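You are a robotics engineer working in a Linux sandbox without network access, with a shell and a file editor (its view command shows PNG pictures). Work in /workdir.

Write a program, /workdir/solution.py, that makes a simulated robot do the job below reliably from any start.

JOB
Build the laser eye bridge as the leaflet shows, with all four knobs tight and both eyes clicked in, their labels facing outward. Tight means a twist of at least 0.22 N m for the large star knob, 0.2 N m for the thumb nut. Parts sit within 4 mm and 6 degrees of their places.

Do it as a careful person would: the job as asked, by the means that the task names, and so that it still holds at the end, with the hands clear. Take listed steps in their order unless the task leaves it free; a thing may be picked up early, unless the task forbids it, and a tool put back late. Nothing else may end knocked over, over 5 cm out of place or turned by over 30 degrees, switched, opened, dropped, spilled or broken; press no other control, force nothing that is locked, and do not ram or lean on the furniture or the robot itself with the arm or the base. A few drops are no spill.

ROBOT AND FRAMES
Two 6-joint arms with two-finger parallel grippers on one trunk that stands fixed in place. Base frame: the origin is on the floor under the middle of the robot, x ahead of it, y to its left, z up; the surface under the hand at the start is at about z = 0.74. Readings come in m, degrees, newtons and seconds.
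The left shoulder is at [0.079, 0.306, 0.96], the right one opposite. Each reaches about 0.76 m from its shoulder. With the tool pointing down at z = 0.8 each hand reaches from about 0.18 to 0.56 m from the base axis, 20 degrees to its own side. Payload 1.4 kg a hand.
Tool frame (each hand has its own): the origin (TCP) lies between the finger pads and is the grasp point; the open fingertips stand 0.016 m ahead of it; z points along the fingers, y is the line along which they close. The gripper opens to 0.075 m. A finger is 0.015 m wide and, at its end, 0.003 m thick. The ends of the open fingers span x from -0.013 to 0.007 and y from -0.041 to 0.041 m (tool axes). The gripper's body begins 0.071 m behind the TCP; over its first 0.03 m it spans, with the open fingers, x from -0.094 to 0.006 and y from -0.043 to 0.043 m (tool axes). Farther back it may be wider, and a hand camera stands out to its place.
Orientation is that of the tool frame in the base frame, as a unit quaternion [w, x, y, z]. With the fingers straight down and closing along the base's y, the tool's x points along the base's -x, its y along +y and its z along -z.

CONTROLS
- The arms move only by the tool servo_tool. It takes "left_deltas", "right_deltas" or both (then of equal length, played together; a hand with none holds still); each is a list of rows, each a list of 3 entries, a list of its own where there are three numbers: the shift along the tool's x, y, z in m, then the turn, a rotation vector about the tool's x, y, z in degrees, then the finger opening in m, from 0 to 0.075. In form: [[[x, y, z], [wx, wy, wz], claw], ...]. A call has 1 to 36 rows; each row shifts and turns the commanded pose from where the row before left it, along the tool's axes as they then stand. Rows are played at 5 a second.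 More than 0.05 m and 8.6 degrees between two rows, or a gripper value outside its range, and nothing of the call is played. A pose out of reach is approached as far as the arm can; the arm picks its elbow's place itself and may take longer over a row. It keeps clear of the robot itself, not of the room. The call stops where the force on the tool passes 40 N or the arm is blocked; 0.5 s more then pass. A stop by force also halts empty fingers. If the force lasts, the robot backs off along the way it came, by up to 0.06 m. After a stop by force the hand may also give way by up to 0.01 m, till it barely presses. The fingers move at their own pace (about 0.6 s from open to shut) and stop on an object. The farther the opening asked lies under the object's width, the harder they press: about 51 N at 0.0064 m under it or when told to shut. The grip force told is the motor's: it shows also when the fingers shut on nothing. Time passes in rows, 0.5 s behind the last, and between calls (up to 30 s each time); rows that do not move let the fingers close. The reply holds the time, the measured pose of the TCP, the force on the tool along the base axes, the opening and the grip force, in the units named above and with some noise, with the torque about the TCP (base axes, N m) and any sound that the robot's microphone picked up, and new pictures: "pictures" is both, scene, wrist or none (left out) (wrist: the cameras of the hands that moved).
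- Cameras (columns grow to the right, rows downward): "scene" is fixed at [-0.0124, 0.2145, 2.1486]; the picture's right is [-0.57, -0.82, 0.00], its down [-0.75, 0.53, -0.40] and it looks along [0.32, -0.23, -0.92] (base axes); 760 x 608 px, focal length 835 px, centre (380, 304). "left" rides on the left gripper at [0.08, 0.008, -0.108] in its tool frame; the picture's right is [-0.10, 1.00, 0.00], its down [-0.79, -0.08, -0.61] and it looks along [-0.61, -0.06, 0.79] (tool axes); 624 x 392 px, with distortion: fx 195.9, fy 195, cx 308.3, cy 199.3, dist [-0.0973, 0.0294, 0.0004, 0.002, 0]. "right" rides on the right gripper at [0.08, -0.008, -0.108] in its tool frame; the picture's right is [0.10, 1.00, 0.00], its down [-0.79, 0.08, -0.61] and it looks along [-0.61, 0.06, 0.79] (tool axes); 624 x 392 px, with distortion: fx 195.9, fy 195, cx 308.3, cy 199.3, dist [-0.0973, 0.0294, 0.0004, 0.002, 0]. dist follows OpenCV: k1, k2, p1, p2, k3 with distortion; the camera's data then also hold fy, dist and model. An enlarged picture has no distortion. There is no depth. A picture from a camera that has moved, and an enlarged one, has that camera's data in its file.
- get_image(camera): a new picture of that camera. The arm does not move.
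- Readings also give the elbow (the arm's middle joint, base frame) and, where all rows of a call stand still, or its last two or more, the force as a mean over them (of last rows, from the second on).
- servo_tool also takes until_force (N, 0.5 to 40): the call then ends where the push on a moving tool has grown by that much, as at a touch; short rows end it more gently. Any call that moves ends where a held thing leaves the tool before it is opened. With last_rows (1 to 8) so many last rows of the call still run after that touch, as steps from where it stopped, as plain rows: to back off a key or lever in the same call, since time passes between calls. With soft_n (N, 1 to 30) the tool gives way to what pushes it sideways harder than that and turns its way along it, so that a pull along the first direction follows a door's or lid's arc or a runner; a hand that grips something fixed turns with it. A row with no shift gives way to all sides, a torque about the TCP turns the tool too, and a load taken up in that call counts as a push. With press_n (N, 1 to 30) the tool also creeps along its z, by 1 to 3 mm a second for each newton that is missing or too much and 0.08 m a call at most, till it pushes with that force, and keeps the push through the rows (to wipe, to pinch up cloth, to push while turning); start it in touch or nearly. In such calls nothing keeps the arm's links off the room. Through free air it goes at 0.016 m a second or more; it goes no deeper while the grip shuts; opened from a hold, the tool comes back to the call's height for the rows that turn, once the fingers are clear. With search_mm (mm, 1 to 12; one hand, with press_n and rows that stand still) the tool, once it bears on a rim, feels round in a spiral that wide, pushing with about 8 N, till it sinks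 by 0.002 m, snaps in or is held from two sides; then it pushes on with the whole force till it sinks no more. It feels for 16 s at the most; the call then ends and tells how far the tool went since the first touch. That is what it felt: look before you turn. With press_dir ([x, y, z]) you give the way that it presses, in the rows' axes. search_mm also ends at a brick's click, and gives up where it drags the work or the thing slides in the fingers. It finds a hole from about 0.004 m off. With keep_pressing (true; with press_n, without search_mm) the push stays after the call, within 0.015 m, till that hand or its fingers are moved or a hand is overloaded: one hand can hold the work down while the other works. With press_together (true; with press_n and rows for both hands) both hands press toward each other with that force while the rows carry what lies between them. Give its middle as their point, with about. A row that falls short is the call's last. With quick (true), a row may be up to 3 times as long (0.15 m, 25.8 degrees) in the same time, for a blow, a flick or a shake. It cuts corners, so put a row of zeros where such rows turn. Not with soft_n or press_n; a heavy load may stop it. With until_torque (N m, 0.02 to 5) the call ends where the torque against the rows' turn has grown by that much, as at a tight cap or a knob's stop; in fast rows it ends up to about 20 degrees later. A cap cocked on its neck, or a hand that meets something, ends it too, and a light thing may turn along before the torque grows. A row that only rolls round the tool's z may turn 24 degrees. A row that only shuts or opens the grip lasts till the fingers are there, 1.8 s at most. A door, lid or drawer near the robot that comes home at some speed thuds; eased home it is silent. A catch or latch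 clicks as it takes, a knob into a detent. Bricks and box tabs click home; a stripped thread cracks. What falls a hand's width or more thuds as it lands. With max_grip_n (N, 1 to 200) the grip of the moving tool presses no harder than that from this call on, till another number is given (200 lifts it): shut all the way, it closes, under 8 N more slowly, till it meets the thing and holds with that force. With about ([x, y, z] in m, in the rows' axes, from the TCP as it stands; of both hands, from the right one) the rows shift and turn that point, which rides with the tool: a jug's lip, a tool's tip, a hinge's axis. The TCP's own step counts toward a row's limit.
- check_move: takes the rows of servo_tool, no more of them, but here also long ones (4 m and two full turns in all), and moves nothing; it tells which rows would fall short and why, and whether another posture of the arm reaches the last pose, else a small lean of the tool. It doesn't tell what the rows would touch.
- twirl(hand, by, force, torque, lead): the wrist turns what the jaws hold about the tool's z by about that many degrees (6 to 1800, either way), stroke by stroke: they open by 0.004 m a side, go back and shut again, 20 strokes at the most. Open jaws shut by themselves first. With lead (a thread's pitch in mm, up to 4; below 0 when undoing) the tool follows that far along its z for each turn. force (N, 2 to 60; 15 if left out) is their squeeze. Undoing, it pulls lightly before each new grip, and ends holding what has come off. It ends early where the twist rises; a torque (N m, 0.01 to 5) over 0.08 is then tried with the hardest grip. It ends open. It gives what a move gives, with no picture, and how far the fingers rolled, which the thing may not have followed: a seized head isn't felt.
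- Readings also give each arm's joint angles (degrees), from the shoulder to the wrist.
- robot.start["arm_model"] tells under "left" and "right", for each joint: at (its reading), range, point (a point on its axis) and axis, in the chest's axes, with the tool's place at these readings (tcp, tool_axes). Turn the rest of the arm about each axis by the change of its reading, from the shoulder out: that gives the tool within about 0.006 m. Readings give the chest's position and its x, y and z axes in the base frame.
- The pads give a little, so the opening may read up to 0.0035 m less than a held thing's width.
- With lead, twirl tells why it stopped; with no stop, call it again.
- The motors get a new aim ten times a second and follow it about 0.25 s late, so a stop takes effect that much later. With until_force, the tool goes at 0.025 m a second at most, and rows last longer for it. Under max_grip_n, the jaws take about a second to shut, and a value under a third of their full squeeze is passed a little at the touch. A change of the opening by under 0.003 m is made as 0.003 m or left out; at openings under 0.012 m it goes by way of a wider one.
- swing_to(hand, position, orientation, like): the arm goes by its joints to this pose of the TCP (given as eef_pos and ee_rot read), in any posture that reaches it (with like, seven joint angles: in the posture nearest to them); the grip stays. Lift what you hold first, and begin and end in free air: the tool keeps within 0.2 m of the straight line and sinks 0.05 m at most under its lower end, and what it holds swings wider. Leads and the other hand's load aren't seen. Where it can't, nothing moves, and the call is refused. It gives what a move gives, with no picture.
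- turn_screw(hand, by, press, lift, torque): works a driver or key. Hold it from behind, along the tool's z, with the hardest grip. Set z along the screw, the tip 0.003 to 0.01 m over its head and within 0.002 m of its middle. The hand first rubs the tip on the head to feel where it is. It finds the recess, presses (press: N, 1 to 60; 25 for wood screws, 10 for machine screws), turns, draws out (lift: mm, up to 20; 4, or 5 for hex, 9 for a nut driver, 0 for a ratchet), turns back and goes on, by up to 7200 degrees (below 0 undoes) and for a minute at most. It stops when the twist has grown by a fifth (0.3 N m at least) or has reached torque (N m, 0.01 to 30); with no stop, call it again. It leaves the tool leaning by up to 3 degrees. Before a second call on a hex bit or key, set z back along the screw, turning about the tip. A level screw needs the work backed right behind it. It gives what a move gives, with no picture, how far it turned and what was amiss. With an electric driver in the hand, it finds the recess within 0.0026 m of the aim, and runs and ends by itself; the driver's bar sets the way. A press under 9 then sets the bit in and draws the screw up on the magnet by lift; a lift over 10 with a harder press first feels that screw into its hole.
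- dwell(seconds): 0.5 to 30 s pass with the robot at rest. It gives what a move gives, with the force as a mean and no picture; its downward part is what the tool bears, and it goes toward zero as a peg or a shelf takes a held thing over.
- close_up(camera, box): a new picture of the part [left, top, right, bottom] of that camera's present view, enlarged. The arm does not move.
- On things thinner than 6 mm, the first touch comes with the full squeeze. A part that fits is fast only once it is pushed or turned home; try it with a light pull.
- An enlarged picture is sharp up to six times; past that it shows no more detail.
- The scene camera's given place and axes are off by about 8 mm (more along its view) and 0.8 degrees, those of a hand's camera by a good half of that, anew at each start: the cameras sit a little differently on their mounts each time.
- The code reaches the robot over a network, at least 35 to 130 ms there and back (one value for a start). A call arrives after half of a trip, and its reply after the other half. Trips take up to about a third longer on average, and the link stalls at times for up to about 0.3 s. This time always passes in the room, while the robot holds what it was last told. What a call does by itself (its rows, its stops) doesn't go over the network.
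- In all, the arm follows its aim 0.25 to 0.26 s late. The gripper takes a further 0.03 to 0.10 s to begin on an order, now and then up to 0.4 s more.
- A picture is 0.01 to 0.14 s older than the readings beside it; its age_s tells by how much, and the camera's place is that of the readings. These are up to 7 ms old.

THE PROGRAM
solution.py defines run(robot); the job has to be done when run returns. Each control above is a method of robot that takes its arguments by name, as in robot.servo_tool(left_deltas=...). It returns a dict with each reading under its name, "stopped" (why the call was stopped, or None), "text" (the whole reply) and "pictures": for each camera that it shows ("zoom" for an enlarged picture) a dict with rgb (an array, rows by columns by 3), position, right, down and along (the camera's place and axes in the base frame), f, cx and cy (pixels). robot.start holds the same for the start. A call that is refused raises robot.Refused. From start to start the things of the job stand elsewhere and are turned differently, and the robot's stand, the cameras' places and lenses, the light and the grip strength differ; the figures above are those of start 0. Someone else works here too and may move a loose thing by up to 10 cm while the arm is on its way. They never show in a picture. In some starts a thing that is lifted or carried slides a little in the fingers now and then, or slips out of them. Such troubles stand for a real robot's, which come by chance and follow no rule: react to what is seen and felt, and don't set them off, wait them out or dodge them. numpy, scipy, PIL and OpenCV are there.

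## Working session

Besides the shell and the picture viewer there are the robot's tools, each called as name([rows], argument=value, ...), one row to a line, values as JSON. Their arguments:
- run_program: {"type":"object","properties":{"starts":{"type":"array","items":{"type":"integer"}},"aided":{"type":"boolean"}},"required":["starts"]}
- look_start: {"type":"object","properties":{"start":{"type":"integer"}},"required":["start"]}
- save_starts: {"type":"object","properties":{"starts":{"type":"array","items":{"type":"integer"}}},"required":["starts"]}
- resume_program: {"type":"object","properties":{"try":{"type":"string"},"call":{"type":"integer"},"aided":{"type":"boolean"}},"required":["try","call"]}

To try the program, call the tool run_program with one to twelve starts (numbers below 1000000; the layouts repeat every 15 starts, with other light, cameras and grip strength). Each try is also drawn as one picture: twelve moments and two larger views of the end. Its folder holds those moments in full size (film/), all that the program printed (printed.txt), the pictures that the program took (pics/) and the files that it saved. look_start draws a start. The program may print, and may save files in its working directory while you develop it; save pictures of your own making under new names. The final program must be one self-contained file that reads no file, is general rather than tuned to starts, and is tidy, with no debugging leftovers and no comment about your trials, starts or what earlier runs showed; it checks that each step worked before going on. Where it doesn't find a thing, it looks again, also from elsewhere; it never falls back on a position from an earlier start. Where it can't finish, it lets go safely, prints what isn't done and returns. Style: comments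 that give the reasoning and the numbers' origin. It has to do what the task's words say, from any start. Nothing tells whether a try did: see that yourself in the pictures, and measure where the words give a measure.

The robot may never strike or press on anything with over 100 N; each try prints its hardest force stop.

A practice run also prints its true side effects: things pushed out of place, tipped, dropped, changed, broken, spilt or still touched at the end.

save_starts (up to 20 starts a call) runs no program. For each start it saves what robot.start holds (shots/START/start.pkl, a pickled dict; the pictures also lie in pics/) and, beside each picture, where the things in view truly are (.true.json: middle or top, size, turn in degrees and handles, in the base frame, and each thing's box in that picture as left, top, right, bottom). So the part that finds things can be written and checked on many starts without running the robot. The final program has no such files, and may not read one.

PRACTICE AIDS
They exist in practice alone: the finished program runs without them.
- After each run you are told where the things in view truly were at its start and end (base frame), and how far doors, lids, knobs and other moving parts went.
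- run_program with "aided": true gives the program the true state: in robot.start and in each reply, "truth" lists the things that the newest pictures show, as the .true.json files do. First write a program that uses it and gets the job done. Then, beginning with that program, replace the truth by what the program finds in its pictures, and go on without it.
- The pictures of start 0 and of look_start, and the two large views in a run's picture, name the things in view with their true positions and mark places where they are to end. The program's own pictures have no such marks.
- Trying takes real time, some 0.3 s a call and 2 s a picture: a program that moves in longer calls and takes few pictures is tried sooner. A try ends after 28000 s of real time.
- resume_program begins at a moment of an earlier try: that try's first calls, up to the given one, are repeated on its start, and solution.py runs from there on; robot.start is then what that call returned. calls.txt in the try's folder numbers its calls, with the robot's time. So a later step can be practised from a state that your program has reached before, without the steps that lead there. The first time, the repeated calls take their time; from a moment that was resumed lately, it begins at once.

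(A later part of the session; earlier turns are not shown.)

```bash
cd /workdir && cmp solution.py clean_run064.py && echo same; ls runs | tail -15; ls keep141 | head -80; cat runs/064_start141/printed.txt; ls runs/064_start141 | head
```

```text
same
063_start129
063_start132
063_start133
064_start141
064_start142
064_start143
064_start144
064_start145
064_start146
064_start147
064_start148
064_start149
064_start150
064_start151
064_start152
1061_zoom.json
1061_zoom.png
1062_zoom.json
1062_zoom.png
1065_scene.json
1065_scene.png
1069_zoom.json
1069_zoom.png
1072_zoom.json
1072_zoom.png
1074_zoom.json
1074_zoom.png
1077_zoom.json
1077_zoom.png
1079_zoom.json
1079_zoom.png
1081_zoom.json
1081_zoom.png
1082_zoom.json
1082_zoom.png
1085_zoom.json
1085_zoom.png
1086_zoom.json
1086_zoom.png
1092_zoom.json
1092_zoom.png
1093_zoom.json
1093_zoom.png
1102_zoom.json
1102_zoom.png
1103_zoom.json
1103_zoom.png
1106_zoom.json
1106_zoom.png
1107_zoom.json
1107_zoom.png
1113_zoom.json
1113_zoom.png
1114_zoom.json
1114_zoom.png
1118_scene.json
1118_scene.png
1122_zoom.json
1122_zoom.png
1125_zoom.json
1125_zoom.png
1128_zoom.json
1128_zoom.png
1140_scene.json
1140_scene.png
1141_zoom.json
1141_zoom.png
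1143_scene.json
1143_scene.png
1144_zoom.json
1144_zoom.png
1147_left.json
1147_left.png
1151_right.json
1151_right.png
1154_left.json
1154_left.png
1157_right.json
1157_right.png
1159_right.json
1159_right.png
1162_left.json
1162_left.png
1165_right.json
1165_right.png
1168_left.json
1168_left.png
1171_right.json
1171_right.png
1172_zoom.json
1172_zoom.png
1175_left.json
1175_left.png
1176_zoom.json
1176_zoom.png
Step not done, as the thumb nut does not sit in its place; trying again.
Step not done, as the right hand did not get there (it fell short of its aim); trying again.
Step not done, as the right hand did not get there (it fell short of its aim); trying again.
Stopped, as the thumb nut is nowhere to be seen. Not in place and fast: thumb nut, laser eye, laser eye.
calls.txt
film
film.png
pics
printed.txt
solution.py
```

```bash
cd /workdir && cat src/75_join.py
```

```text
# ----------------------------------------------------------------------------------------------
# Joining a held part to the bridge
# ----------------------------------------------------------------------------------------------

HOVER = 4 * MM                  # the gap at which a part is lined up
TOUCH = 2.5                     # newtons with which a part is slid over its seat or started on its thread
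# Where such a slide leads, along and across the line of sight. The part trails it by some 4 mm.
SWEEP = np.array([(6, 0), (-6.5, 0), (6, 1.5), (-6.5, -1.5), (-1, 5.5), (-1, -5.5), (0, 0)]) * MM
BITE = 8 * MM                   # how far past the rim a part is sent at first; on the rim that makes 1 or 2 N


class Joining(Handling):
    def nominal(self, seat):
        return self.bench.all_of(BASE)[0].T @ seat.local

    def see_seat(self, arm, seat, views, part):
        """The seat's pose in the arm's own reckoning, from the outlines of what is built there, or None."""
        bench, nominal = self.bench, self.nominal(seat)
        reach = 0.025 if seat.kind is EYE else 0.09
        built = [thing for thing in bench.things if not thing.loose and thing.kind in seat.supports
                 and Obstacles(thing.kind.obstacles(thing.T)).distances(place(nominal, seat.marks)).min() < reach]
        axes = frame(p=place(nominal, seat.marks.mean(0) + seat.depth * UP))
        shape = Shape()
        for thing in built:
            shape.add(thing.kind.shape, inverse(nominal) @ thing.T)
        others = bench.around(nominal[:3, 3], 0.15, built + [arm.held, seat.thing]) + [(seat.kind.shape, part)]
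        # The calibration is good to a millimetre or two, and knows the tilt better than any picture.
        # Only a hanger can stand askew: it has play round its stud, and the posts in their sockets.
        sigma = spread(1.5, [0.5, 0.5, 2] if seat.kind is EYE else [0.05, 0.05, 0.4])
        found = steady_fit(shape, nominal, views, sigma, others=others, axes=axes)
        if found.quality < FOUND - 0.2:          # bright metal and threads show their edges poorly
            return None
        if seat.screwed:                # a post's stud has play in the bar
            stud = fit(stud_shape(1, seat.depth / MM), found.T, views, spread([0.4, 0.4, 0.1], 0.05), SHORT_REACH,
                       others, axes)
            found = stud if stud.quality > FAINT and stud.support > 20 else found
        return found.T

    def views_of(self, arm, seat, part):
        """One picture of the part and its seat, and a closer one of each place where they meet."""
        both = np.vstack([place(T, seat.kind.corners) for T in (part, self.nominal(seat))])
        meetings = place(shift(z=seat.depth) @ self.nominal(seat), seat.marks)
        return ([self.bench.look(arm, both, 0.06 if seat.kind is HANGER else 0.03)]
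                + [self.bench.look(arm, [point], 0.04 if seat.guided else 0.022) for point in meetings])

    def measure(self, arm, seat, copy, known=None):
        """Measures part and seat in the same pictures, so that the camera's own error drops out.
        `known` is the seat's pose as seen a moment ago; it serves if the seat is hidden now."""
        views, thing = self.views_of(arm, seat, arm.tool @ arm.in_hand), arm.held
        self.check_hold(arm, views, 2)
        if self.votes(thing, arm.tool @ arm.in_hand, views[0], 0.6)[0] < 0:         # the hand's shadow dulls a marking
            thing.sure = False
            raise Mishap("the %s is the wrong way round" % thing.kind.name)
        seen = self.see_seat(arm, seat, views, arm.tool @ arm.in_hand)
        if seen is None and known is None:
            raise Mishap("the seat of the %s cannot be made out" % seat.kind.name)
        return known if seen is None else seen @ copy

    def line_up(self, arm, seat, copy):
        """Brings the part to hover where a turn of the shoulder alone takes it onto its seat.
        Returns the seat's pose."""
        mark, home = frame(p=seat.marks.mean(0)), None
        for _ in range(5):
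            home = self.measure(arm, seat, copy, home)
            point = arm.in_hand @ mark
            touch = arm.true.links(shift(z=seat.depth) @ home @ shift(y=-MM * seat.guided) @ inverse(arm.in_hand))
            goal = arm.true.tool(touch - HOVER * arm.dip(point)) @ point
            error = difference(goal, arm.tool @ point)
            if np.abs(error / seat.tolerance).max() < 1.2 or self.entered(arm, seat, home):
                break
            if length(error[:3]) > 4 * MM or length(error[3:]) > 2 * DEG:
                arm.line(goal @ inverse(point), 0.2)
            arm.settle(goal, seat.tolerance, point)
        return home

    @staticmethod
    def height(arm, seat, home):
        """How far the part's marks are above home, at the most."""
        return (place(arm.tool @ arm.in_hand, seat.marks) - place(home, seat.marks))[:, 2].max()

    def entered(self, arm, seat, home, leeway=0.):
        """A knob gets no farther than the start of its thread; on the stud's tip it stands 1 to 2 mm higher."""
        off = length((place(arm.tool @ arm.in_hand, seat.marks) - place(home, seat.marks))[:, :2]).max()
        needed = -0.6 * MM if seat.screwed else min(3 * MM, seat.depth / 4)
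        return seat.depth - self.height(arm, seat, home) > needed - leeway and off < 4 * MM

    @staticmethod
    def feel(arm, seat, home):
        """Slides a part about that bears on the rim, mostly along the line of sight, in which a picture tells
        least. A guided part can only be off along the bar."""
        sight = home[:3, 0] if seat.guided else unit((home[:3, 3] - arm.camera_pose[:3, 3]) * [1, 1, 0])
        across, lean = (np.zeros(3), 2 * MM * home[:3, 1]) if seat.guided else (np.cross(UP, sight), 0)
        arm.aim, start, stops = arm.links, arm.tool, SWEEP @ [sight, across] + lean
        for a, b in zip([np.zeros(3), *stops], stops):
            arm.bear_down(frame(p=np.linspace(a, b, 2 + int(length(b - a) / (2 * MM)))[1:]) @ start, TOUCH)

    @staticmethod
    def lift_off(arm, way):
        arm.aim, goal = arm.links, shift(z=way) @ arm.tool
        if min(room(arm.true.links(goal)), room(arm.links)) < -2 * DEG:
            arm.nudge(-way * arm.dip(np.eye(4)), np.linspace(0, 1, 5)[1:], free=False, rest=2)
        else:
            arm.line(goal, 0.15, free=False, rest=2)

    def caught(self, arm, seat):
        """Tries a knob with a light pull. The arm gives, so its readings serve only if the pictures tell nothing."""
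        start, links = arm.tool[2, 3], arm.links
        for way in (PULL, 1.6 * PULL):          # friction in the joints can keep a loose knob on the stud's tip
            self.lift_off(arm, start + way - arm.tool[2, 3])
            stays = held_back = arm.width > 3 * MM and arm.tool[2, 3] - start < 0.7 * PULL
            try:
                home = self.measure(arm, seat, np.eye(4))
            except Mishap:
                break
            stays = self.entered(arm, seat, home, 1.5 * MM)
            if self.entered(arm, seat, home) or not (stays and held_back):
                break
        if stays:
            arm.drive(arm.paced([arm.aim, links], 0.15), free=False)
        return stays

    def offer(self, arm, seat, copy, home):
        """One try at getting a lined-up part past the rim; returns the seat's pose if it has worked."""
        if seat.guided:
            arm.line(frame(p=3 * MM * home[:3, 1]) @ arm.tool, 0.15, free=False)
        way = max(self.height(arm, seat, home) - seat.depth + BITE, 0) * arm.dip(arm.in_hand)
        arm.nudge(way, np.linspace(0, 1, 7)[1:], free=False, rest=2)
        for search in (True,) if seat.screwed else (False, True):
            if search:
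                self.feel(arm, seat, home)
            home = self.measure(arm, seat, copy, home)
            if self.entered(arm, seat, home):
                return home
        return None

    def start_knob(self, arm, seat, copy, home):
        """One try at getting a lined-up knob onto its thread; True if it has worked."""
        def turn_by(angle, force):
            arm.aim, axis = arm.links, place(arm.tool, arm.in_hand[:3, 3])
            arm.bear_down(about(axis, turn(2, np.linspace(0, -angle, 16))) @ arm.tool, force)

        try:
            home = self.offer(arm, seat, copy, home)
        except Mishap:
            if self.caught(arm, seat):          # a thread can take at the first touch
                return True
            raise
        if home is None:
            return self.caught(arm, seat)
        turn_by(FIRST_TURN, TOUCH)
        if self.caught(arm, seat):
            return True
        turn_by(-FIRST_TURN, 0)
        return False

    def enter(self, arm, seat, T):
        """Gets the part past the rim of its seat, or a knob onto its thread. Returns the pose to leave it in."""
        copy, arrival = inverse(self.nominal(seat)) @ T, seat.motions(self.bench.all_of(BASE)[0].T)[1] @ T
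        self.carry(arm, arrival)
        arm.line(arrival @ inverse(arm.in_hand))
        for _ in range(4):
            home = self.line_up(arm, seat, copy)
            if not seat.screwed:
                home = self.offer(arm, seat, copy, home)
                if home is not None:
                    return home
                self.lift_off(arm, 0.014)
            elif self.start_knob(arm, seat, copy, home):
                return arm.tool @ arm.in_hand
        raise Mishap("the %s does not go into its seat" % seat.kind.name)

    @staticmethod
    def lower(arm, seat, home):
        """Takes the part the rest of the way."""
        if seat.kind is POST:           # held lightly, it can swivel and does not wedge
            arm.grip(arm.width - 0.5 * MM)
        arm.aim = arm.links
        arm.line(shift(z=-2 * MM) @ home @ inverse(arm.in_hand), 0.15, free=False, rest=2)

    def gauge(self, arm, seat):
        """Measures a part that was let go: how high it stands over its seat, or None if it is not upright on it."""
        thing = seat.thing
        views, others = self.views_of(arm, seat, thing.T), self.bench.around(thing.middle, 0.15, [thing])
        seen = self.see_seat(arm, seat, views, thing.T)
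        if seen is None:
            return None
        home = seen @ inverse(self.nominal(seat)) @ seat.home
        guesses = shift(z=np.linspace(0, seat.depth, 2 + int(seat.depth / 0.008))) @ frame(thing.T[:3, :3], home[:3, 3])
        guesses = sorted(guesses, key=lambda T: length(T[:3, 3] - thing.T[:3, 3]))
        fits = []
        for guess, twist in itertools.product(guesses, turns(18)[:3 if seat.screwed else 1]):
            fits.append(steady_fit(thing.kind.shape, guess @ twist, views, spread([1, 1, 2], [2, 2, 5]), others=others))
            if fits[-1].quality > SURE:
                break
        found = max(fits, key=lambda each: each.quality)
        if found.quality < FOUND or found.support < 60:         # even a spacer in plain view has 90 points of outline
            return None
        thing.T = found.T
        errors = place(found.T, seat.marks) - place(home, seat.marks)
        upright = length(errors[:, :2]).max() < 4 * MM and found.T[:3, 2] @ home[:3, 2] > np.cos(5 * DEG)
        return errors[:, 2].max() if upright else None

    def inspect(self, seat, arm=None):
        """Gauges a part from where the arm stands, and if that shows nothing, from elsewhere."""
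        points = place(seat.home, seat.kind.balls[::len(seat.kind.balls) // 12])
        toward = unit(UP - 2 * X)           # from the side, where heights show best
        for arm in itertools.chain([arm] if arm else [], self.bench.vantages(points, toward, [seat.thing], 2)):
            height = self.gauge(arm, seat)
            if arm.width < OPEN - 3 * MM:
                self.rise(arm)
            if height is not None:
                return height
        return None

    def join(self, arm, seat, T):
        thing = arm.held
        seat.offered, seat.home = thing, T
        thing.T = self.enter(arm, seat, T)
        seat.thing, seat.offered = thing, None
        for each in self.bench.arms:
            each.heard = ""
        try:
            if not seat.screwed:
                self.lower(arm, seat, thing.T)
        finally:                        # a part that has caught would pull the bridge out of its sockets
            self.let_go(arm)
        self.accept(seat, arm)

    def accept(self, seat, arm=None):
        """Checks a part that was left on its seat. If it does not sit there, it counts as loose again."""
        thing, height = seat.thing, self.inspect(seat, arm)
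        if height is None or height > seat.proud:
            seat.thing = None
            raise Mishap("the %s does not sit in its place" % seat.kind.name)
        thing.T = frame(thing.T[:3, :3], seat.home[:3, 3] + height * UP) if seat.screwed else seat.home
        thing.loose, seat.done = False, not seat.screwed and seat.kind is not EYE
```

```bash
cd /workdir && cat src/90_job.py src/80_screw.py
```

```text
# ----------------------------------------------------------------------------------------------
# The job
# ----------------------------------------------------------------------------------------------

TRIES = 40                      # steps, mishaps included, that one seat may take; it needs 2 to 6
PATIENCE = 4                    # mishaps with one grasp, after which the part is taken anew


class Job:
    def __init__(self, robot):
        self.bench = Bench(robot)
        self.survey, self.hands, self.seats = Survey(self.bench), Fastening(self.bench), leaflet_steps()
        self.fumbles = 0
        self.troubles = (Mishap, robot.Refused, ValueError)     # the last, if a picture gives a fit nothing to go by

    def get_ready(self):
        bench = self.bench
        for arm in bench.arms:
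            arm.swing(arm.home)
            arm.take_stock()
        if not self.survey.find([BASE]):
            raise GiveUp("the base is nowhere to be seen")
        Calibrator(bench).run()
        self.survey.find()
        bench.unknown = [] if bench.all_of(LEAFLET) else UNSURVEYED[1:]

    def holder(self):
        return next((arm for arm in self.bench.arms if arm.held), None)

    def loose(self, kind):
        return [thing for thing in self.bench.all_of(kind) if thing.loose]

    def open_seats(self, kind):
        return [seat for seat in self.seats if seat.kind is kind and not seat.done]

    def advance(self, seat):
        """Takes one step toward filling a seat; True once that is done."""
        if self.holder():
            self.deliver(self.holder(), self.holder().held.kind is not seat.kind)
        elif seat.offered in self.bench.lost:
            self.reclaim(seat)
        elif not seat.thing:
            self.fetch(seat)
        elif seat.thing.loose:
            self.hands.accept(seat)
        elif seat.screwed:
            self.hands.screw_down(seat)
        else:
            self.hands.press_home(seat)
        return seat.done

    def reclaim(self, seat):
        """A part that has left the hand right over its seat may have dropped onto it."""
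        thing, seat.offered = seat.offered, None
        if length(thing.T[:3, 3] - seat.home[:3, 3]) < seat.depth + 0.025:
            self.bench.lost.remove(thing)
            self.bench.things.append(thing)
            seat.thing = thing

    def in_the_way(self, seat):
        """The loose things that a part would brush as it comes down to this seat."""
        base = self.bench.all_of(BASE)[0].T
        poses = shift(z=np.arange(0, 0.06, 0.01))[:, None] @ seat.motions(base) @ base @ seat.local
        points = np.vstack([place(T, seat.kind.balls) for T in poses.reshape(-1, 4, 4)])
        return [thing for thing in self.bench.things
                if thing.loose and Obstacles(thing.obstacles()).gap(points, 0) < BERTH / 2]

    def take_away(self, thing):
        """Picks up a loose thing that is to lie elsewhere; False if no hand can."""
        choice = Plan(self.bench, thing, self.open_seats(thing.kind)[-1]).pick(to_table=True)
        if choice.arm:
            self.hands.pick(thing, choice)
        return bool(choice.arm)

    def draw_near(self, thing):
        """Drags a thing out of a place where it cannot be taken; False if no hand can."""
        choice = Plan(self.bench, thing, self.open_seats(thing.kind)[0]).raking()
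        if choice.arm:
            self.hands.rake(thing, choice)
        return bool(choice.arm)

    def fetch(self, seat):
        self.survey.catch_up()
        if not self.loose(seat.kind):
            self.survey.refuted = []
            self.survey.find([seat.kind])
        if not self.loose(seat.kind):
            raise GiveUp("the %s is nowhere to be seen" % seat.kind.name)
        in_the_way = self.in_the_way(seat)
        if any(self.take_away(thing) for thing in in_the_way if thing.kind is not seat.kind):
            return
        things = [thing for thing in in_the_way if thing.kind is seat.kind] or self.loose(seat.kind)
        options = [(Plan(self.bench, thing, seat).pick(), thing) for thing in things if thing.sure]
        options = [(choice, thing) for choice, thing in options if choice.arm]
        unsure = [thing for thing in things if not thing.sure]
        if options:
            choice, thing = min(options, key=lambda option: option[0].cost)
            self.hands.pick(thing, choice)
        elif unsure:
            self.hands.orient(min(unsure, key=lambda thing: thing.middle[0]))
        elif not any(self.draw_near(thing) for thing in things):
            for thing in things:        # unless a closer look finds it lying otherwise
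                self.bench.forget(thing)
            raise Mishap("the %s is out of reach" % seat.kind.name)

    def deliver(self, arm, to_table):
        """Takes the held thing to its seat, or to a place on the way there."""
        seat, index, T = self.open_seats(arm.held.kind)[0], None, None
        plan = Plan(self.bench, arm.held, seat)
        if self.fumbles < 2 * PATIENCE:
            index, T = plan.put(arm, to_table or not arm.held.sure or self.fumbles >= PATIENCE)
        if index is None:
            self.hands.set_aside(arm)
        elif index == 0:
            self.hands.join(arm, seat, T)
        elif plan.final[index]:
            self.hands.tip_over(arm, T)
        else:
            self.hands.put_down(arm, T)

    def bring_forward(self):
        """Takes one step in fetching the parts that the bridge would put almost out of reach; True if none is left."""
        if self.holder():
            self.deliver(self.holder(), True)
        self.survey.catch_up()
        base = self.bench.all_of(BASE)[0]
        for thing in self.bench.things:
            x, y, _ = place(inverse(base.T), thing.middle)
            if thing.loose and thing.kind is not POST and y > 0 and abs(x) < 0.25:
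                seat = self.open_seats(thing.kind)[-1]
                bridge = [row for each in self.seats[:self.seats.index(seat)]
                          for row in Thing(each.kind, base.T @ each.local, built=True).obstacles()]
                later, now = (Plan(self.bench, thing, seat, extra).ease() for extra in (bridge, []))
                if later > now + REGRASP and self.take_away(thing):
                    return False
        return True

    def recover(self):
        """After a mishap: notes what has left the hands, and draws them back from whatever they touch."""
        bench = self.bench
        reply = bench.robot.dwell(seconds=1)
        for arm in bench.arms:
            arm.take(reply)
            if arm.held and arm.width < 3 * MM:
                self.hands.lose(arm)
            if np.abs(arm.sent - arm.q).max() > 4 * DEG:
                arm.swing(arm.q)
            if bench.obstacles().gap(*arm.balls(arm.links, arm.width, arm.load)) < BERTH / 2:
                self.hands.withdraw(arm)

    def persist(self, step, tries=TRIES):
        """Repeats a step through mishaps till it tells that it is done. False if it never does."""
        shaken = False
        for _ in range(tries):
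            try:
                if shaken:
                    shaken = False
                    self.recover()
                if not self.holder():
                    self.fumbles = 0
                if step():
                    return True
            except self.troubles as mishap:
                print("Step not done, as %s; trying again." % mishap)
                shaken, self.fumbles = True, self.fumbles + 1
        return False

    def build(self):
        for seat in self.seats:
            if seat is self.seats[1]:           # the last moment at which nothing tall stands on the base
                self.persist(self.bring_forward, 12)
            if not self.persist(lambda: self.advance(seat)):
                raise GiveUp("the %s cannot be put in its place" % seat.kind.name)

    def stand_clear(self):
        """Sets down whatever is still held, and takes both hands away."""
        self.recover()
        if self.holder():
            self.deliver(self.holder(), True)
        for arm in self.bench.arms:
            self.bench.park(arm)
        return True


def run(robot):
    job = Job(robot)
    try:
        job.get_ready()
        job.build()
        print("The bridge is built: all four knobs are tight and both eyes are clicked in.")
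    except (GiveUp, *job.troubles) as reason:
        undone = ", ".join(seat.kind.name for seat in job.seats if not seat.done)
        print("Stopped, as %s. Not in place and fast: %s." % (reason, undone))
    if not job.persist(job.stand_clear, 12):
        print("The hands could not be taken away.")
# ----------------------------------------------------------------------------------------------
# Fastening: knobs are screwed down, eyes are pressed home
# ----------------------------------------------------------------------------------------------

PITCH = 1.25 * MM
# A seated knob resists by 0.02 N m more with each degree. About 0.1 N m of a reading is the wrist's
# own friction, so this reading is well over the 0.22 N m that the job asks for.
TIGHT = 0.5
# Where the upper pad meets an eye, in the eye's frame; the fingertip then stays 6 mm short of the hanger's web.
EYE_TOP = np.array([0, -6, 50]) * MM
STACK = (51 + POCKET_FLOOR) * MM            # from there to the hanger's underside, while the eye sits on its catch


class Fastening(Joining):
    def wrench(self, thing):
        """The best arm, its tool pose at the start of a stroke, and the stroke: a whole number of lobes.

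        The arms cannot point straight down this far out, so the leaning hand swings round the knob.
        """
        kind, obstacles = thing.kind, Obstacles(self.bench.obstacles([thing]).rows[1:])
        upright = frame(p=thing.T[:3, 3]) @ turn(2, np.arctan2(thing.T[1, 0], thing.T[0, 0]))
        tools = (upright @ turn(2, -np.arange(0, 360, 10) * DEG))[:, None] @ kind.grasps[kind.costs == 0]
        options = []
        for arm in self.bench.arms:
            costs = strain(arm, tools, kind.widths[0] + RELEASE, shift(z=np.array([-0.008, 0.01])), obstacles, True)
            for steps in (6, 12, 18):
                worst = np.max([np.roll(costs, -step, 0) for step in range(steps + 1)], 0)
                best = np.unravel_index(worst.argmin(), worst.shape)
                options.append((worst[best] + 24 / steps, arm, tools[best], steps * 10 * DEG))
        cost, *best = min(options, key=lambda option: option[0])
        if np.isinf(cost):
            raise Mishap("no hand can turn the %s" % kind.name)
        return best

    def screw_down(self, seat):
        bench, thing, home = self.bench, seat.thing, seat.home
        (arm, tool, stroke), flats, assumed = self.wrench(thing), thing.kind.widths[0], thing.T
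        bench.go(arm, self.above(arm, tool, flats + RELEASE), flats + RELEASE)
        height = self.gauge(arm, seat)
        if height is None:              # hidden from here; the grip will tell whether it is there
            thing.T, height = assumed, assumed[2, 3] - home[2, 3]
        axis = thing.T[:3, 3]
        tool = frame(p=axis - assumed[:3, 3]) @ tool
        arm.line(tool)
        arm.settle(tool, spread(1, 1.5), rounds=3)

        def poses(start, end, step):
            angles = np.linspace(start, end, 2 + int(abs(end - start) / step))[1:]
            return about(axis, turn(2, -angles)) @ tool

        def angle():
            return -difference(arm.tool, about(axis, turn(2, -stroke / 2)) @ tool)[5] + stroke / 2

        tight, descent = False, PITCH * stroke / (2 * np.pi)
        for count in range(int((height + 2 * PITCH) / descent) + 2):
            # 3 mm under the knob's width, the grip is half as hard as it can be and slips before it can do harm.
            arm.grip(flats - 3 * MM)
            if arm.reply[arm.name + "_finger_force"] < 3:
                arm.grip(flats + RELEASE)
                thing.loose = True
                raise Mishap("the %s is not between the fingers" % thing.kind.name)
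            arm.aim = arm.links
            watch = {"until_torque": 0.12} if height < PITCH + descent else {}      # a watched turn is slow
            if arm.bear_down(poses(0, stroke, 7 * DEG), TOUCH * (count < 3), **watch) or arm.twist > TIGHT / 2:
                tight = self.tighten(arm, stroke - angle())
            arm.relax()
            arm.grip(flats + RELEASE)
            if tight:
                break
            sunk = min(descent, max(height, 0))
            height, axis, tool = height - sunk, axis - sunk * UP, shift(z=-sunk) @ tool
            arm.aim = arm.links
            arm.drive(arm.paced(np.vstack([arm.links, arm.true.links(poses(angle(), 0, 15 * DEG))]), 1.15))
        closing = arm.tool[:3, 1]
        thing.T = frame(p=axis) @ turn(2, np.arctan2(-closing[0], closing[1]))
        seen = self.inspect(seat, arm)
        height = height if seen is None else seen
        thing.T = frame(thing.T[:3, :3], home[:3, 3] + height * UP)
        if not tight or height > 2 * MM:
            raise Mishap("the %s is not tight yet" % thing.kind.name)
        seat.done = True

    @staticmethod
    def tighten(arm, room_left):
        """Turns on with the hardest grip, in steps that add 0.3 N m at the most. True once the knob is tight."""
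        arm.grip(0)
        arm.aim, start, twists = arm.links, arm.tool, []
        for angle in np.arange(2 * DEG, min(room_left + 8 * DEG, 50 * DEG), 2 * DEG):
            arm.bear_down([about(place(start, PINCH), turn(2, -angle)) @ start], 0)
            twists.append(arm.twist)
            if arm.twist > TIGHT:
                return True
        # A weak grip slips before that; four readings over 0.4 N m prove as much.
        return sum(twist > 0.8 * TIGHT for twist in twists) >= 4

    def clamp(self, thing):
        """The best arm to pinch an eye into its hanger, and its two tool poses in the eye's frame:
        in front of the pair, and round it."""
        poses, obstacles = [], self.bench.obstacles()
        for heading, tilt, side, back in itertools.product(range(40, 141, 5), range(78, 91, 2), (-1, 1), (26, 34, 42)):
            hand = pointing(heading * DEG, tilt * DEG) @ turn(2, side * np.pi / 2)
            there = frame(p=EYE_TOP) @ hand @ shift(y=-side * STACK / 2) @ frame(p=-PINCH)
            poses.append([frame(p=-back * MM * level_axis(heading)) @ there, there])
        tools, options = thing.T @ np.array(poses), []
        for arm in self.bench.arms:
            costs = strain(arm, tools, OPEN, np.eye(4)[None], obstacles, most_lean=np.pi).max(1)
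            costs = costs - 25 * tools[:, 1, 2, 2]      # a degree off level takes 1 mm from the lower finger's hold
            live = np.isfinite(costs)
            if live.any():                  # the level hand only just fits between the robot's stand and the bridge
                gaps = obstacles.gap(*arm.balls(arm.true.links(tools[live, 0]), OPEN))
                costs[live] += 150 * np.maximum(1.2 * BERTH - gaps, 0)
            options.append((costs.min(), arm, *poses[costs.argmin()]))
        cost, *best = min(options, key=lambda option: option[0])
        if np.isinf(cost):
            raise Mishap("no hand can press the %s home" % thing.kind.name)
        return best

    @staticmethod
    def reach(arm, goal, tolerance):
        arm.line(goal, 0.15)
        arm.settle(goal, tolerance, rounds=3)
        if np.abs(difference(goal, arm.tool) / tolerance).max() > 3:
            raise Mishap("the %s hand does not get where it should" % arm.name)

    def press_home(self, seat):
        """Pinches an eye into its hanger, one finger over and one under them, till it is heard to snap in.

        The catch takes up to 25 N. To push so hard, the soft arm would have to be wound up by 10 cm
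        and would leap if it slipped; the jaws give twice that force and put no load on the bridge.
        """
        thing = seat.thing
        arm, front, there = self.clamp(thing)
        self.bench.go(arm, arm.true.links(thing.T @ front), OPEN)
        self.reach(arm, thing.T @ front, spread(5, 2))
        try:
            self.reach(arm, thing.T @ (front + there) / 2, spread(3, 1.5))
            seen = self.see_seat(arm, seat, self.views_of(arm, seat, thing.T), thing.T)
            home = thing.T if seen is None else seen            # the open jaws have 1 cm to spare on either side
            low = shift(z=-1.5 * MM) @ home @ there             # so that the upper finger touches first
            self.reach(arm, low, spread([1.5, 3, 1.5], 2))
            arm.grip(STACK + 6 * MM)
            arm.grip(0)
            seat.pinches += abs(arm.width + 2 * MM - STACK) < 2.5 * MM          # catch and pads give 1 mm each
        finally:
            arm.grip(OPEN)
            arm.aim = arm.links
            arm.line(thing.T @ front, 0.2, free=False)
        # A snap can go unheard; an eye that two full pinches have held all the way down is in.
        if seat.pinches + self.snapped() < 2:
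            raise Mishap("the %s has not clicked in" % thing.kind.name)
        seat.done = True

    def snapped(self):
        return any(sound in arm.heard for arm in self.bench.arms for sound in ("snap", "click"))
```

```bash
cd /workdir && sed -n 1060,1145p runs/064_start141/calls.txt | cut -c1-170; python - <<'E'
from PIL import Image
import glob
names=['1081','1082','1085','1086','1092','1093','1102','1103','1106','1107','1113','1114']
W,H=400,300
im=Image.new('RGB',(4*W,3*H))
from PIL import ImageDraw
for i,n in enumerate(names):
    p=Image.open(f'keep141/{n}_zoom.png').convert('RGB').rotate(180)
    p.thumbnail((W,H))
    ImageDraw.Draw(p).text((3,3),n,fill=(255,0,0))
    im.paste(p,((i%4)*W,(i//4)*H))
im.save('v.png')
E
```

```text
1060 1756.9 s servo_tool
1061 1757.9 s servo_tool
1062 1759.1 s servo_tool
1063 1759.2 s close_up
1064 1759.3 s close_up
1065 1763.3 s servo_tool
1066 1764.9 s dwell
1067 1766.9 s servo_tool
1068 1767.0 s get_image
1069 1772.8 s servo_tool
1070 1777.9 s servo_tool
1071 1779.1 s servo_tool
1072 1779.2 s close_up
1073 1780.3 s servo_tool
1074 1782.2 s servo_tool
1075 1782.3 s close_up
1076 1784.0 s servo_tool
1077 1785.0 s servo_tool
1078 1785.2 s close_up
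1079 1786.5 s servo_tool
1080 1788.3 s servo_tool
1081 1789.2 s swing_to
1082 1790.8 s dwell
1083 1792.6 s servo_tool
1084 1793.5 s swing_to
1085 1794.5 s servo_tool
1086 1795.5 s servo_tool
1087 1796.5 s servo_tool
1088 1797.7 s servo_tool
1089 1799.3 s dwell
1090 1799.4 s get_image
1091 1799.7 s close_up
1092 1805.1 s servo_tool
1093 1805.2 s get_image
1094 1805.4 s close_up
1095 1812.2 s servo_tool
1096 1813.5 s servo_tool
1097 1813.6 s get_image
1098 1820.0 s servo_tool
1099 1825.6 s servo_tool
1100 1826.9 s servo_tool
1101 1827.0 s get_image
1102 1833.2 s servo_tool
1103 1837.7 s servo_tool
1104 1837.8 s get_image
1105 1842.3 s servo_tool
1106 1847.0 s servo_tool
1107 1847.1 s get_image
1108 1849.5 s servo_tool
1109 1849.6 s get_image
1110 1853.2 s servo_tool
1111 1856.6 s servo_tool
1112 1856.7 s get_image
1113 1860.3 s servo_tool
1114 1864.7 s servo_tool
1115 1864.8 s get_image
1116 1869.4 s servo_tool
1117 1873.7 s servo_tool
1118 1873.8 s get_image
1119 1878.2 s servo_tool
1120 1881.4 s servo_tool
1121 1881.5 s get_image
1122 1881.7 s close_up
1123 1885.6 s servo_tool
1124 1888.8 s servo_tool
1125 1888.9 s get_image
1126 1889.2 s close_up
1127 1893.0 s servo_tool
1128 1895.4 s servo_tool
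1129 1895.5 s get_image
1130 1895.7 s close_up
1131 1898.4 s servo_tool
1132 1900.7 s servo_tool
1133 1900.8 s get_image
1134 1903.1 s servo_tool
1135 1904.8 s servo_tool
1136 1904.9 s get_image
1137 1905.1 s close_up
1138 1907.2 s servo_tool
1139 1908.8 s servo_tool
1140 1909.0 s get_image
1141 1910.8 s servo_tool
1142 1911.0 s get_image
1143 1911.2 s close_up
1144 1914.9 s servo_tool
1145 1915.0 s get_image
```

View /workdir/v.png

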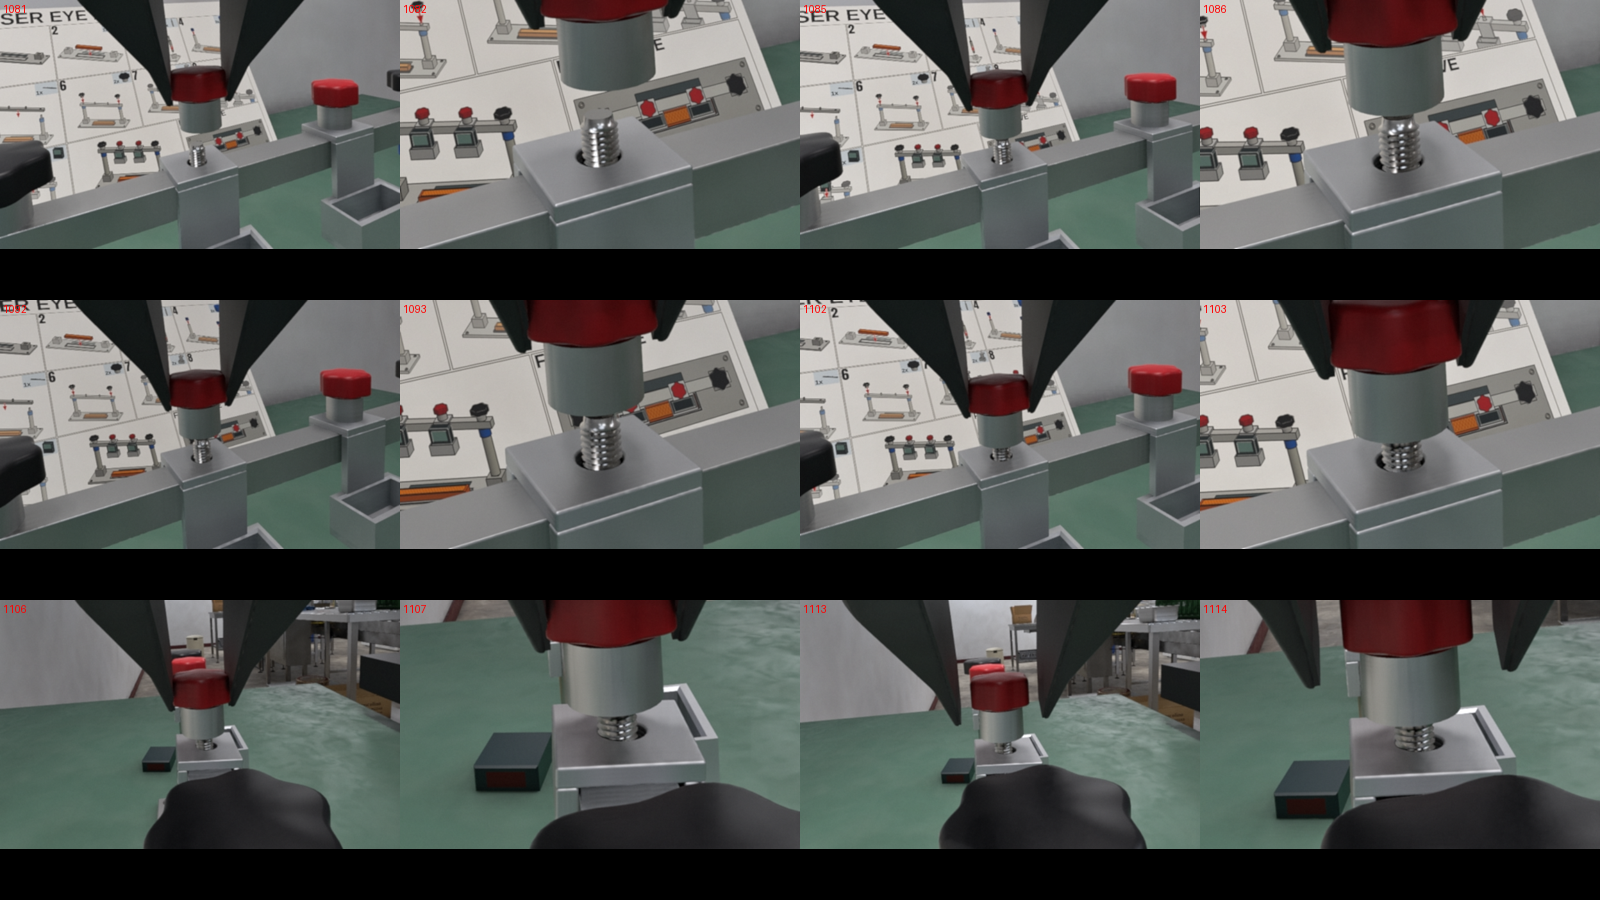

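```bash
cd /workdir && cat src/70_hand.py
```

```text
# ----------------------------------------------------------------------------------------------
# Taking, carrying and setting down
# ----------------------------------------------------------------------------------------------

class Handling:
    def __init__(self, bench):
        self.bench = bench

    def sight(self, camera, thing, radius=0.012):
        """Measures a resting thing anew, in the camera's own reckoning, and returns the picture.
        None if the thing is not near where it was."""
        kind, sigma, T = thing.kind, spread([5, 5, 2.5], [1, 1, 6]), thing.kind.settled(thing.T)
        view = self.bench.look(camera, place(T, kind.corners), radius)
        others = self.bench.around(thing.middle, 0.15, [thing])
        shown, whole = outline(kind.shape, T, view, others), outline(kind.shape, T, view, whole=True)
        if len(shown.points) < 0.25 * len(whole.points):
            return view                 # mostly hidden from here, so the picture tells nothing new
        headings = kind.headings(T, min(10 * DEG, 4 * MM / kind.radius))
        if kind is POST and T[2, 2] > 0.9:          # its square foot is out of sight
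            headings, sigma[5] = np.zeros(1), 0.1 * DEG
        near = found = steady_fit(kind.shape, T, [view], sigma, others=others)
        if found.quality < SURE:
            away = 6 * MM * unit((thing.middle - view.T[:3, 3]) * [1, 1, 0])
            turned = about(thing.middle, turn(2, headings)) @ T
            poses = (frame(p=np.outer(np.arange(-2, 3), away))[:, None] @ turned).reshape(-1, 4, 4)
            other = locate(kind.shape, poses, [view], radius, sigma, others, level=False, tries=5)
            found = other if beats(other, found) else found
        if found.quality < FOUND:
            found = propped(kind, found, view, others)
        if found.quality < FOUND:
            # Glare can wipe out half of an outline; the rest will do right where the thing was seen before.
            moved = length(place(near.T, kind.corners) - place(T, kind.corners)).max()
            if not thing.proven or near.quality < FAINT or moved > 4 * MM:
                return None
            found = near
        thing.T, thing.proven = kind.nearest(found.T, T), True
        thing.sure &= not kind.markings or length(difference(thing.T, T)[3:]) < 30 * DEG
        return view

    def votes(self, thing, T, view, strictness=1.):
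        """For each flip of T: 1 for every marking that the picture shows, -1 for one that it should and does not."""
        eye, votes = view.T[:3, 3], np.zeros(len(thing.kind.flips))
        for (index, pose), mark in itertools.product(enumerate(T @ thing.kind.flips), thing.kind.markings):
            points = place(pose, mark.points)
            shown = view.shows(points) & (unit(eye - points) @ pose[:3, :3] @ mark.normal > np.cos(72 * DEG))
            for shape, other in self.bench.around(pose[:3, 3], 0.15, [thing]):
                shown[shown] = ~shape.hides(place(inverse(other), points[shown]), place(inverse(other), eye))
            if shown.all(0).mean() > 0.3:
                inside, beside = np.log(view.sample(view.project(points[:, shown.all(0)])[0]).mean(1) + 5)
                votes[index] += 1 if (inside - beside) @ mark.tint > strictness * mark.least else -1
        return votes

    def orient(self, thing):
        """Tells by its markings which way round a resting thing lies. If it shows none from any side,
        it was something else, such as a drawing on the leaflet, and the thing is searched for anew."""
        kind, votes = thing.kind, np.zeros(len(thing.kind.flips))
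        faces = [(place(T, mark.points[0].mean(0)), T[:3, :3] @ mark.normal)
                 for T in thing.T @ kind.flips for mark in kind.markings]
        for arm in self.bench.vantages(*np.swapaxes(faces, 0, 1), [thing]):
            view = self.sight(arm, thing)
            if not view:
                break
            votes += self.votes(thing, thing.T, view)
            if (votes == votes.max()).sum() == 1:
                thing.T, thing.sure = thing.T @ kind.flips[votes.argmax()], True
                return
        self.bench.forget(thing)

    def see_held(self, arm, views=None, adrift=0.):
        """Measures how the thing sits in the hand. It can slide down the pads and swivel between them;
        `adrift` is how far it may also have gone along the table while the jaws turned it."""
        kind, pinch = arm.held.kind, arm.tool @ frame(p=PINCH)
        T, sigma = arm.tool @ arm.in_hand, spread([3, 1, 3], [2, 4, 2])
        views = views or [self.bench.look(arm, place(T, kind.corners), 0.012)]
        others = self.bench.around(pinch[:3, 3], 0.15, [arm.held])
        found = steady_fit(kind.shape, T, views, sigma, others=others, axes=pinch)
        if found.quality < 0.72 or abs(arm.width - arm.held_width) > 2 * MM:
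            views = [self.bench.look(arm, place(T, kind.corners), 0.05)] + views
            swivels = pinch @ turn(1, np.arange(-48, 49, 6) * DEG) @ inverse(pinch)
            if kind is BAR:             # it can also roll round the stud by which it is held
                stud = frame(T[:3, :3], pinch[:3, 3])
                swivels = np.vstack([swivels, stud @ turn(2, np.arange(-48, 49, 3) * DEG) @ inverse(stud)])
            slides = [ahead * unit(np.cross(UP, pinch[:3, 1])) - down * UP for down in np.arange(0, kind.radius, 0.012)
                      for ahead in np.arange(-3, 4) * 8 * MM if abs(ahead) <= adrift]
            poses = (frame(p=np.array(slides))[:, None] @ swivels @ T).reshape(-1, 4, 4)
            fits = [steady_fit(kind.shape, guess, views, spread([8, 3, 8], 8), others=others, axes=pinch)
                    for guess in [T, arm.held.T] + seek(kind.shape, poses, views[0], 0.012, others, level=False)[:5]]
            fits = [each for each in fits if Obstacles(kind.obstacles(each.T)).distances(pinch[:3, 3]).min() < 0.012]
            found = steady_fit(kind.shape, T, views, sigma, others=others, axes=pinch)
            found = max([found] + [each for each in fits if beats(each, found)], key=lambda each: each.quality)
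        if found.quality < FOUND:
            raise Mishap("the %s cannot be made out in the hand" % kind.name)
        arm.in_hand, arm.held_width = inverse(arm.tool) @ found.T, arm.width

    def check_hold(self, arm, views=None, leeway=1.):
        """Measures the held thing anew; if it has moved by more than a few millimetres, the plan is void."""
        before, kind = arm.in_hand, arm.held.kind
        self.see_held(arm, views)
        moved = difference(arm.in_hand @ frame(p=kind.middle), before @ frame(p=kind.middle)) / leeway
        if length(moved[:3]) > 3 * MM or length(moved[3:]) > 4 * DEG:
            raise Mishap("the %s has slid in the fingers" % kind.name)

    def carry(self, arm, T):
        """Brings the held thing over the pose T."""
        self.bench.go(arm, self.above(arm, T @ inverse(arm.in_hand), arm.width))
        self.check_hold(arm)

    def pick(self, thing, choice):
        """Takes a thing. False if, seen from close by, it lies otherwise than the choice assumed."""
        arm, kind, assumed = choice.arm, thing.kind, thing.T
        grasp = inverse(assumed) @ choice.tool
        self.bench.go(arm, self.above(arm, choice.tool, choice.opening), choice.opening)
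        for height in (0.012, 0):
            if not self.sight(arm, thing):
                self.bench.forget(thing)
                return False
            if length(place(thing.T, kind.corners) - place(assumed, kind.corners)).max() > 0.012:
                return False
            goal = thing.T @ grasp              # first sideways, so that no finger comes down on the thing
            arm.settle(shift(z=arm.tool[2, 3] - goal[2, 3]) @ goal, spread([3, 3, 5], 3), rounds=3)
            arm.line(shift(z=height) @ goal)
        arm.settle(thing.T @ grasp, spread([1.8, 1.8, 1.3], 2), rounds=3)
        self.sight(arm, thing)
        arm.grip(0)
        if arm.width < kind.widths.min() / 2:
            arm.grip(choice.opening)
            self.rise(arm)
            self.bench.forget(thing)
            raise Mishap("the fingers have missed the %s" % kind.name)
        arm.held, arm.held_width = thing, arm.width
        arm.in_hand = self.squeezed(kind, inverse(arm.tool) @ thing.T, arm.width)
        adrift = 0.6 * kind.radius * length(difference(arm.tool @ arm.in_hand, thing.T)[3:])
        for _ in range(2):
            self.rise(arm)
            self.see_held(arm, adrift=adrift)
            if place(arm.tool @ arm.in_hand, kind.middle)[2] > thing.middle[2] + 4 * MM:
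                return True
        self.let_go(arm)
        self.rise(arm)
        raise Mishap("the %s has slid through the fingers" % kind.name)

    @staticmethod
    def squeezed(kind, in_hand, width):
        """Where the jaws will have pushed a thing: onto its nearest grip, unless they stand too wide for that."""
        grasps = (kind.copies[:, None] @ kind.grasps).reshape(-1, 4, 4)
        pinches = in_hand @ grasps @ frame(p=PINCH)
        index = np.argmin(length(pinches[:, :3, 3] - PINCH) + 0.02 * length(pinches[:, :3, 1] - Y))
        if width > kind.widths[index % len(kind.grasps)] + 5 * MM:
            return in_hand
        best = pinches[index]
        align = frame(Rotation.align_vectors([Y], [best[:3, 1]])[0].as_matrix())
        return shift(y=-best[1, 3]) @ about(best[:3, 3], align) @ in_hand

    @staticmethod
    def let_go(arm):
        """Opens without a jolt, and at first only a little, so that the thing settles between the pads."""
        arm.relax()
        width = arm.width
        arm.grip(min(width + 3.5 * MM, OPEN))
        arm.held = None
        arm.relax()
        arm.grip(min(width + RELEASE, OPEN))

    def above(self, arm, tool, width):
        """The lowest posture straight over `tool` in which hand and load are clear of everything,
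        short of the end of the arm's reach and of anything overhead."""
        links = arm.true.links(shift(z=np.arange(0, 0.13, 0.005)) @ tool)
        gaps = self.bench.obstacles().gap(*arm.balls(links, width, arm.load))
        barred = (room(links) < -2 * DEG) | (gaps < np.minimum(np.maximum.accumulate(gaps), 0) - 2.5 * MM)
        worth = np.minimum(gaps, 0.8 * BERTH) + 1e-6 * np.minimum(np.arange(len(links)), 6)     # on a tie, 3 cm
        return links[2 + np.argmax(worth[2:max(3, np.argmax(np.r_[barred, True]))])]

    def rise(self, arm):
        """Straight up, or at the end of the arm's reach by the shoulder alone."""
        arm.aim, goal = arm.links, self.above(arm, arm.tool, arm.width)
        if min(room(goal), room(arm.links)) < -2 * DEG:
            arm.nudge(-LIFT * arm.dip(np.eye(4)), np.linspace(0, 1, 7)[1:])
        else:
            arm.line(arm.true.tool(goal))

    def lose(self, arm):
        arm.held.T = arm.tool @ arm.in_hand
        self.bench.forget(arm.held)
        arm.held = None

    def withdraw(self, arm):
        """Rises; a held thing that has caught somewhere is left there."""
        start = arm.tool
        try:
            self.rise(arm)
        except Mishap:
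            if arm.held and arm.tool[2, 3] < start[2, 3] + 0.01:
                self.lose(arm)
                self.let_go(arm)
            raise

    def put_down(self, arm, T):
        thing = arm.held
        self.carry(arm, shift(z=0.01) @ T)
        tool = T @ inverse(arm.in_hand)
        arm.line(shift(z=5 * MM) @ tool)
        arm.settle(shift(z=5 * MM) @ tool, spread([5, 5, 1.5], [1.5, 1.5, 5]), rounds=2)
        # The table's height is known to 2 or 3 mm; the soft arm takes up the excess with a few newtons.
        arm.follow(arm.straight(shift(z=-2.5 * MM) @ tool, 0.15), free=False)
        thing.T = thing.kind.resting(T, place(arm.tool @ arm.in_hand, thing.kind.middle))
        self.let_go(arm)
        self.rise(arm)
        if not self.sight(arm, thing):
            self.bench.forget(thing)

    def tip_over(self, arm, T):
        """Lets a thing go as it leans. The hand draws back along its fingers, one of which may be under it."""
        self.carry(arm, shift(z=0.01) @ T)
        arm.line(T @ inverse(arm.in_hand))
        arm.settle(T @ inverse(arm.in_hand), spread([5, 5, 1.5], 2), rounds=2)
        self.lose(arm)
        self.let_go(arm)
        arm.line(arm.tool @ shift(z=-0.027))
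        self.rise(arm)

    def set_aside(self, arm):
        """For a thing that is held too awkwardly for anything else: lays it on a free patch, as flat as will go."""
        thing, obstacles = arm.held, Obstacles(self.bench.obstacles().rows[1:])
        tools = self.bench.postures(arm)[1]
        lowest = np.minimum((tools[:, 2, :3] @ arm.load.T).min(1), tools[:, 2, :3] @ PINCH - 0.014)
        tools = shift(z=TABLE - lowest - tools[:, 2, 3]) @ tools
        middles = (tools @ arm.in_hand @ frame(p=thing.kind.middle))[:, :3, 3]
        costs = 200 * middles[:, 2] + 60 * length(middles[:, :2] - [0.33, 0.15 * arm.side]) ** 2
        best = np.argsort(costs)[:1500]
        free = obstacles.gap(arm.load @ np.swapaxes(tools[best, :3, :3], 1, 2) + tools[best, None, :3, 3], 0)
        costs = costs[best] - 500 * free + strain(arm, tools[best], arm.width + RELEASE, UP_AND_DOWN, obstacles)
        tool = tools[best[costs.argmin()]]
        self.bench.go(arm, self.above(arm, shift(z=0.02) @ tool, arm.width))
        # It may hang lower than is thought, so it goes down in steps till the table holds the hand up.
        for height in np.arange(-2.5 * MM, arm.tool[2, 3] - tool[2, 3], 6 * MM)[::-1]:
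            stopped = arm.follow(arm.straight(shift(z=height) @ tool, 0.15), free=False)
            if stopped or arm.tool[2, 3] > tool[2, 3] + height + 0.01:
                break
        self.lose(arm)
        self.let_go(arm)
        self.rise(arm)

    def rake(self, thing, choice):
        """Drags a thing nearer, with the fingertips laid on it or over its far edge."""
        arm, assumed = choice.arm, thing.middle
        self.bench.go(arm, self.above(arm, choice.tool, choice.opening), choice.opening)
        if self.sight(arm, thing) and length(thing.middle - assumed) < 0.012:
            start, stroke = frame(p=thing.middle - assumed) @ choice.tool, rake_stroke(choice.tool, 15)
            arm.line(start, free=False)
            arm.bear_down(stroke @ start, 3.)           # ten times a small part's weight
            thing.T = stroke[-1] @ thing.T
            arm.relax()
            self.rise(arm)
        self.bench.forget(thing)
```

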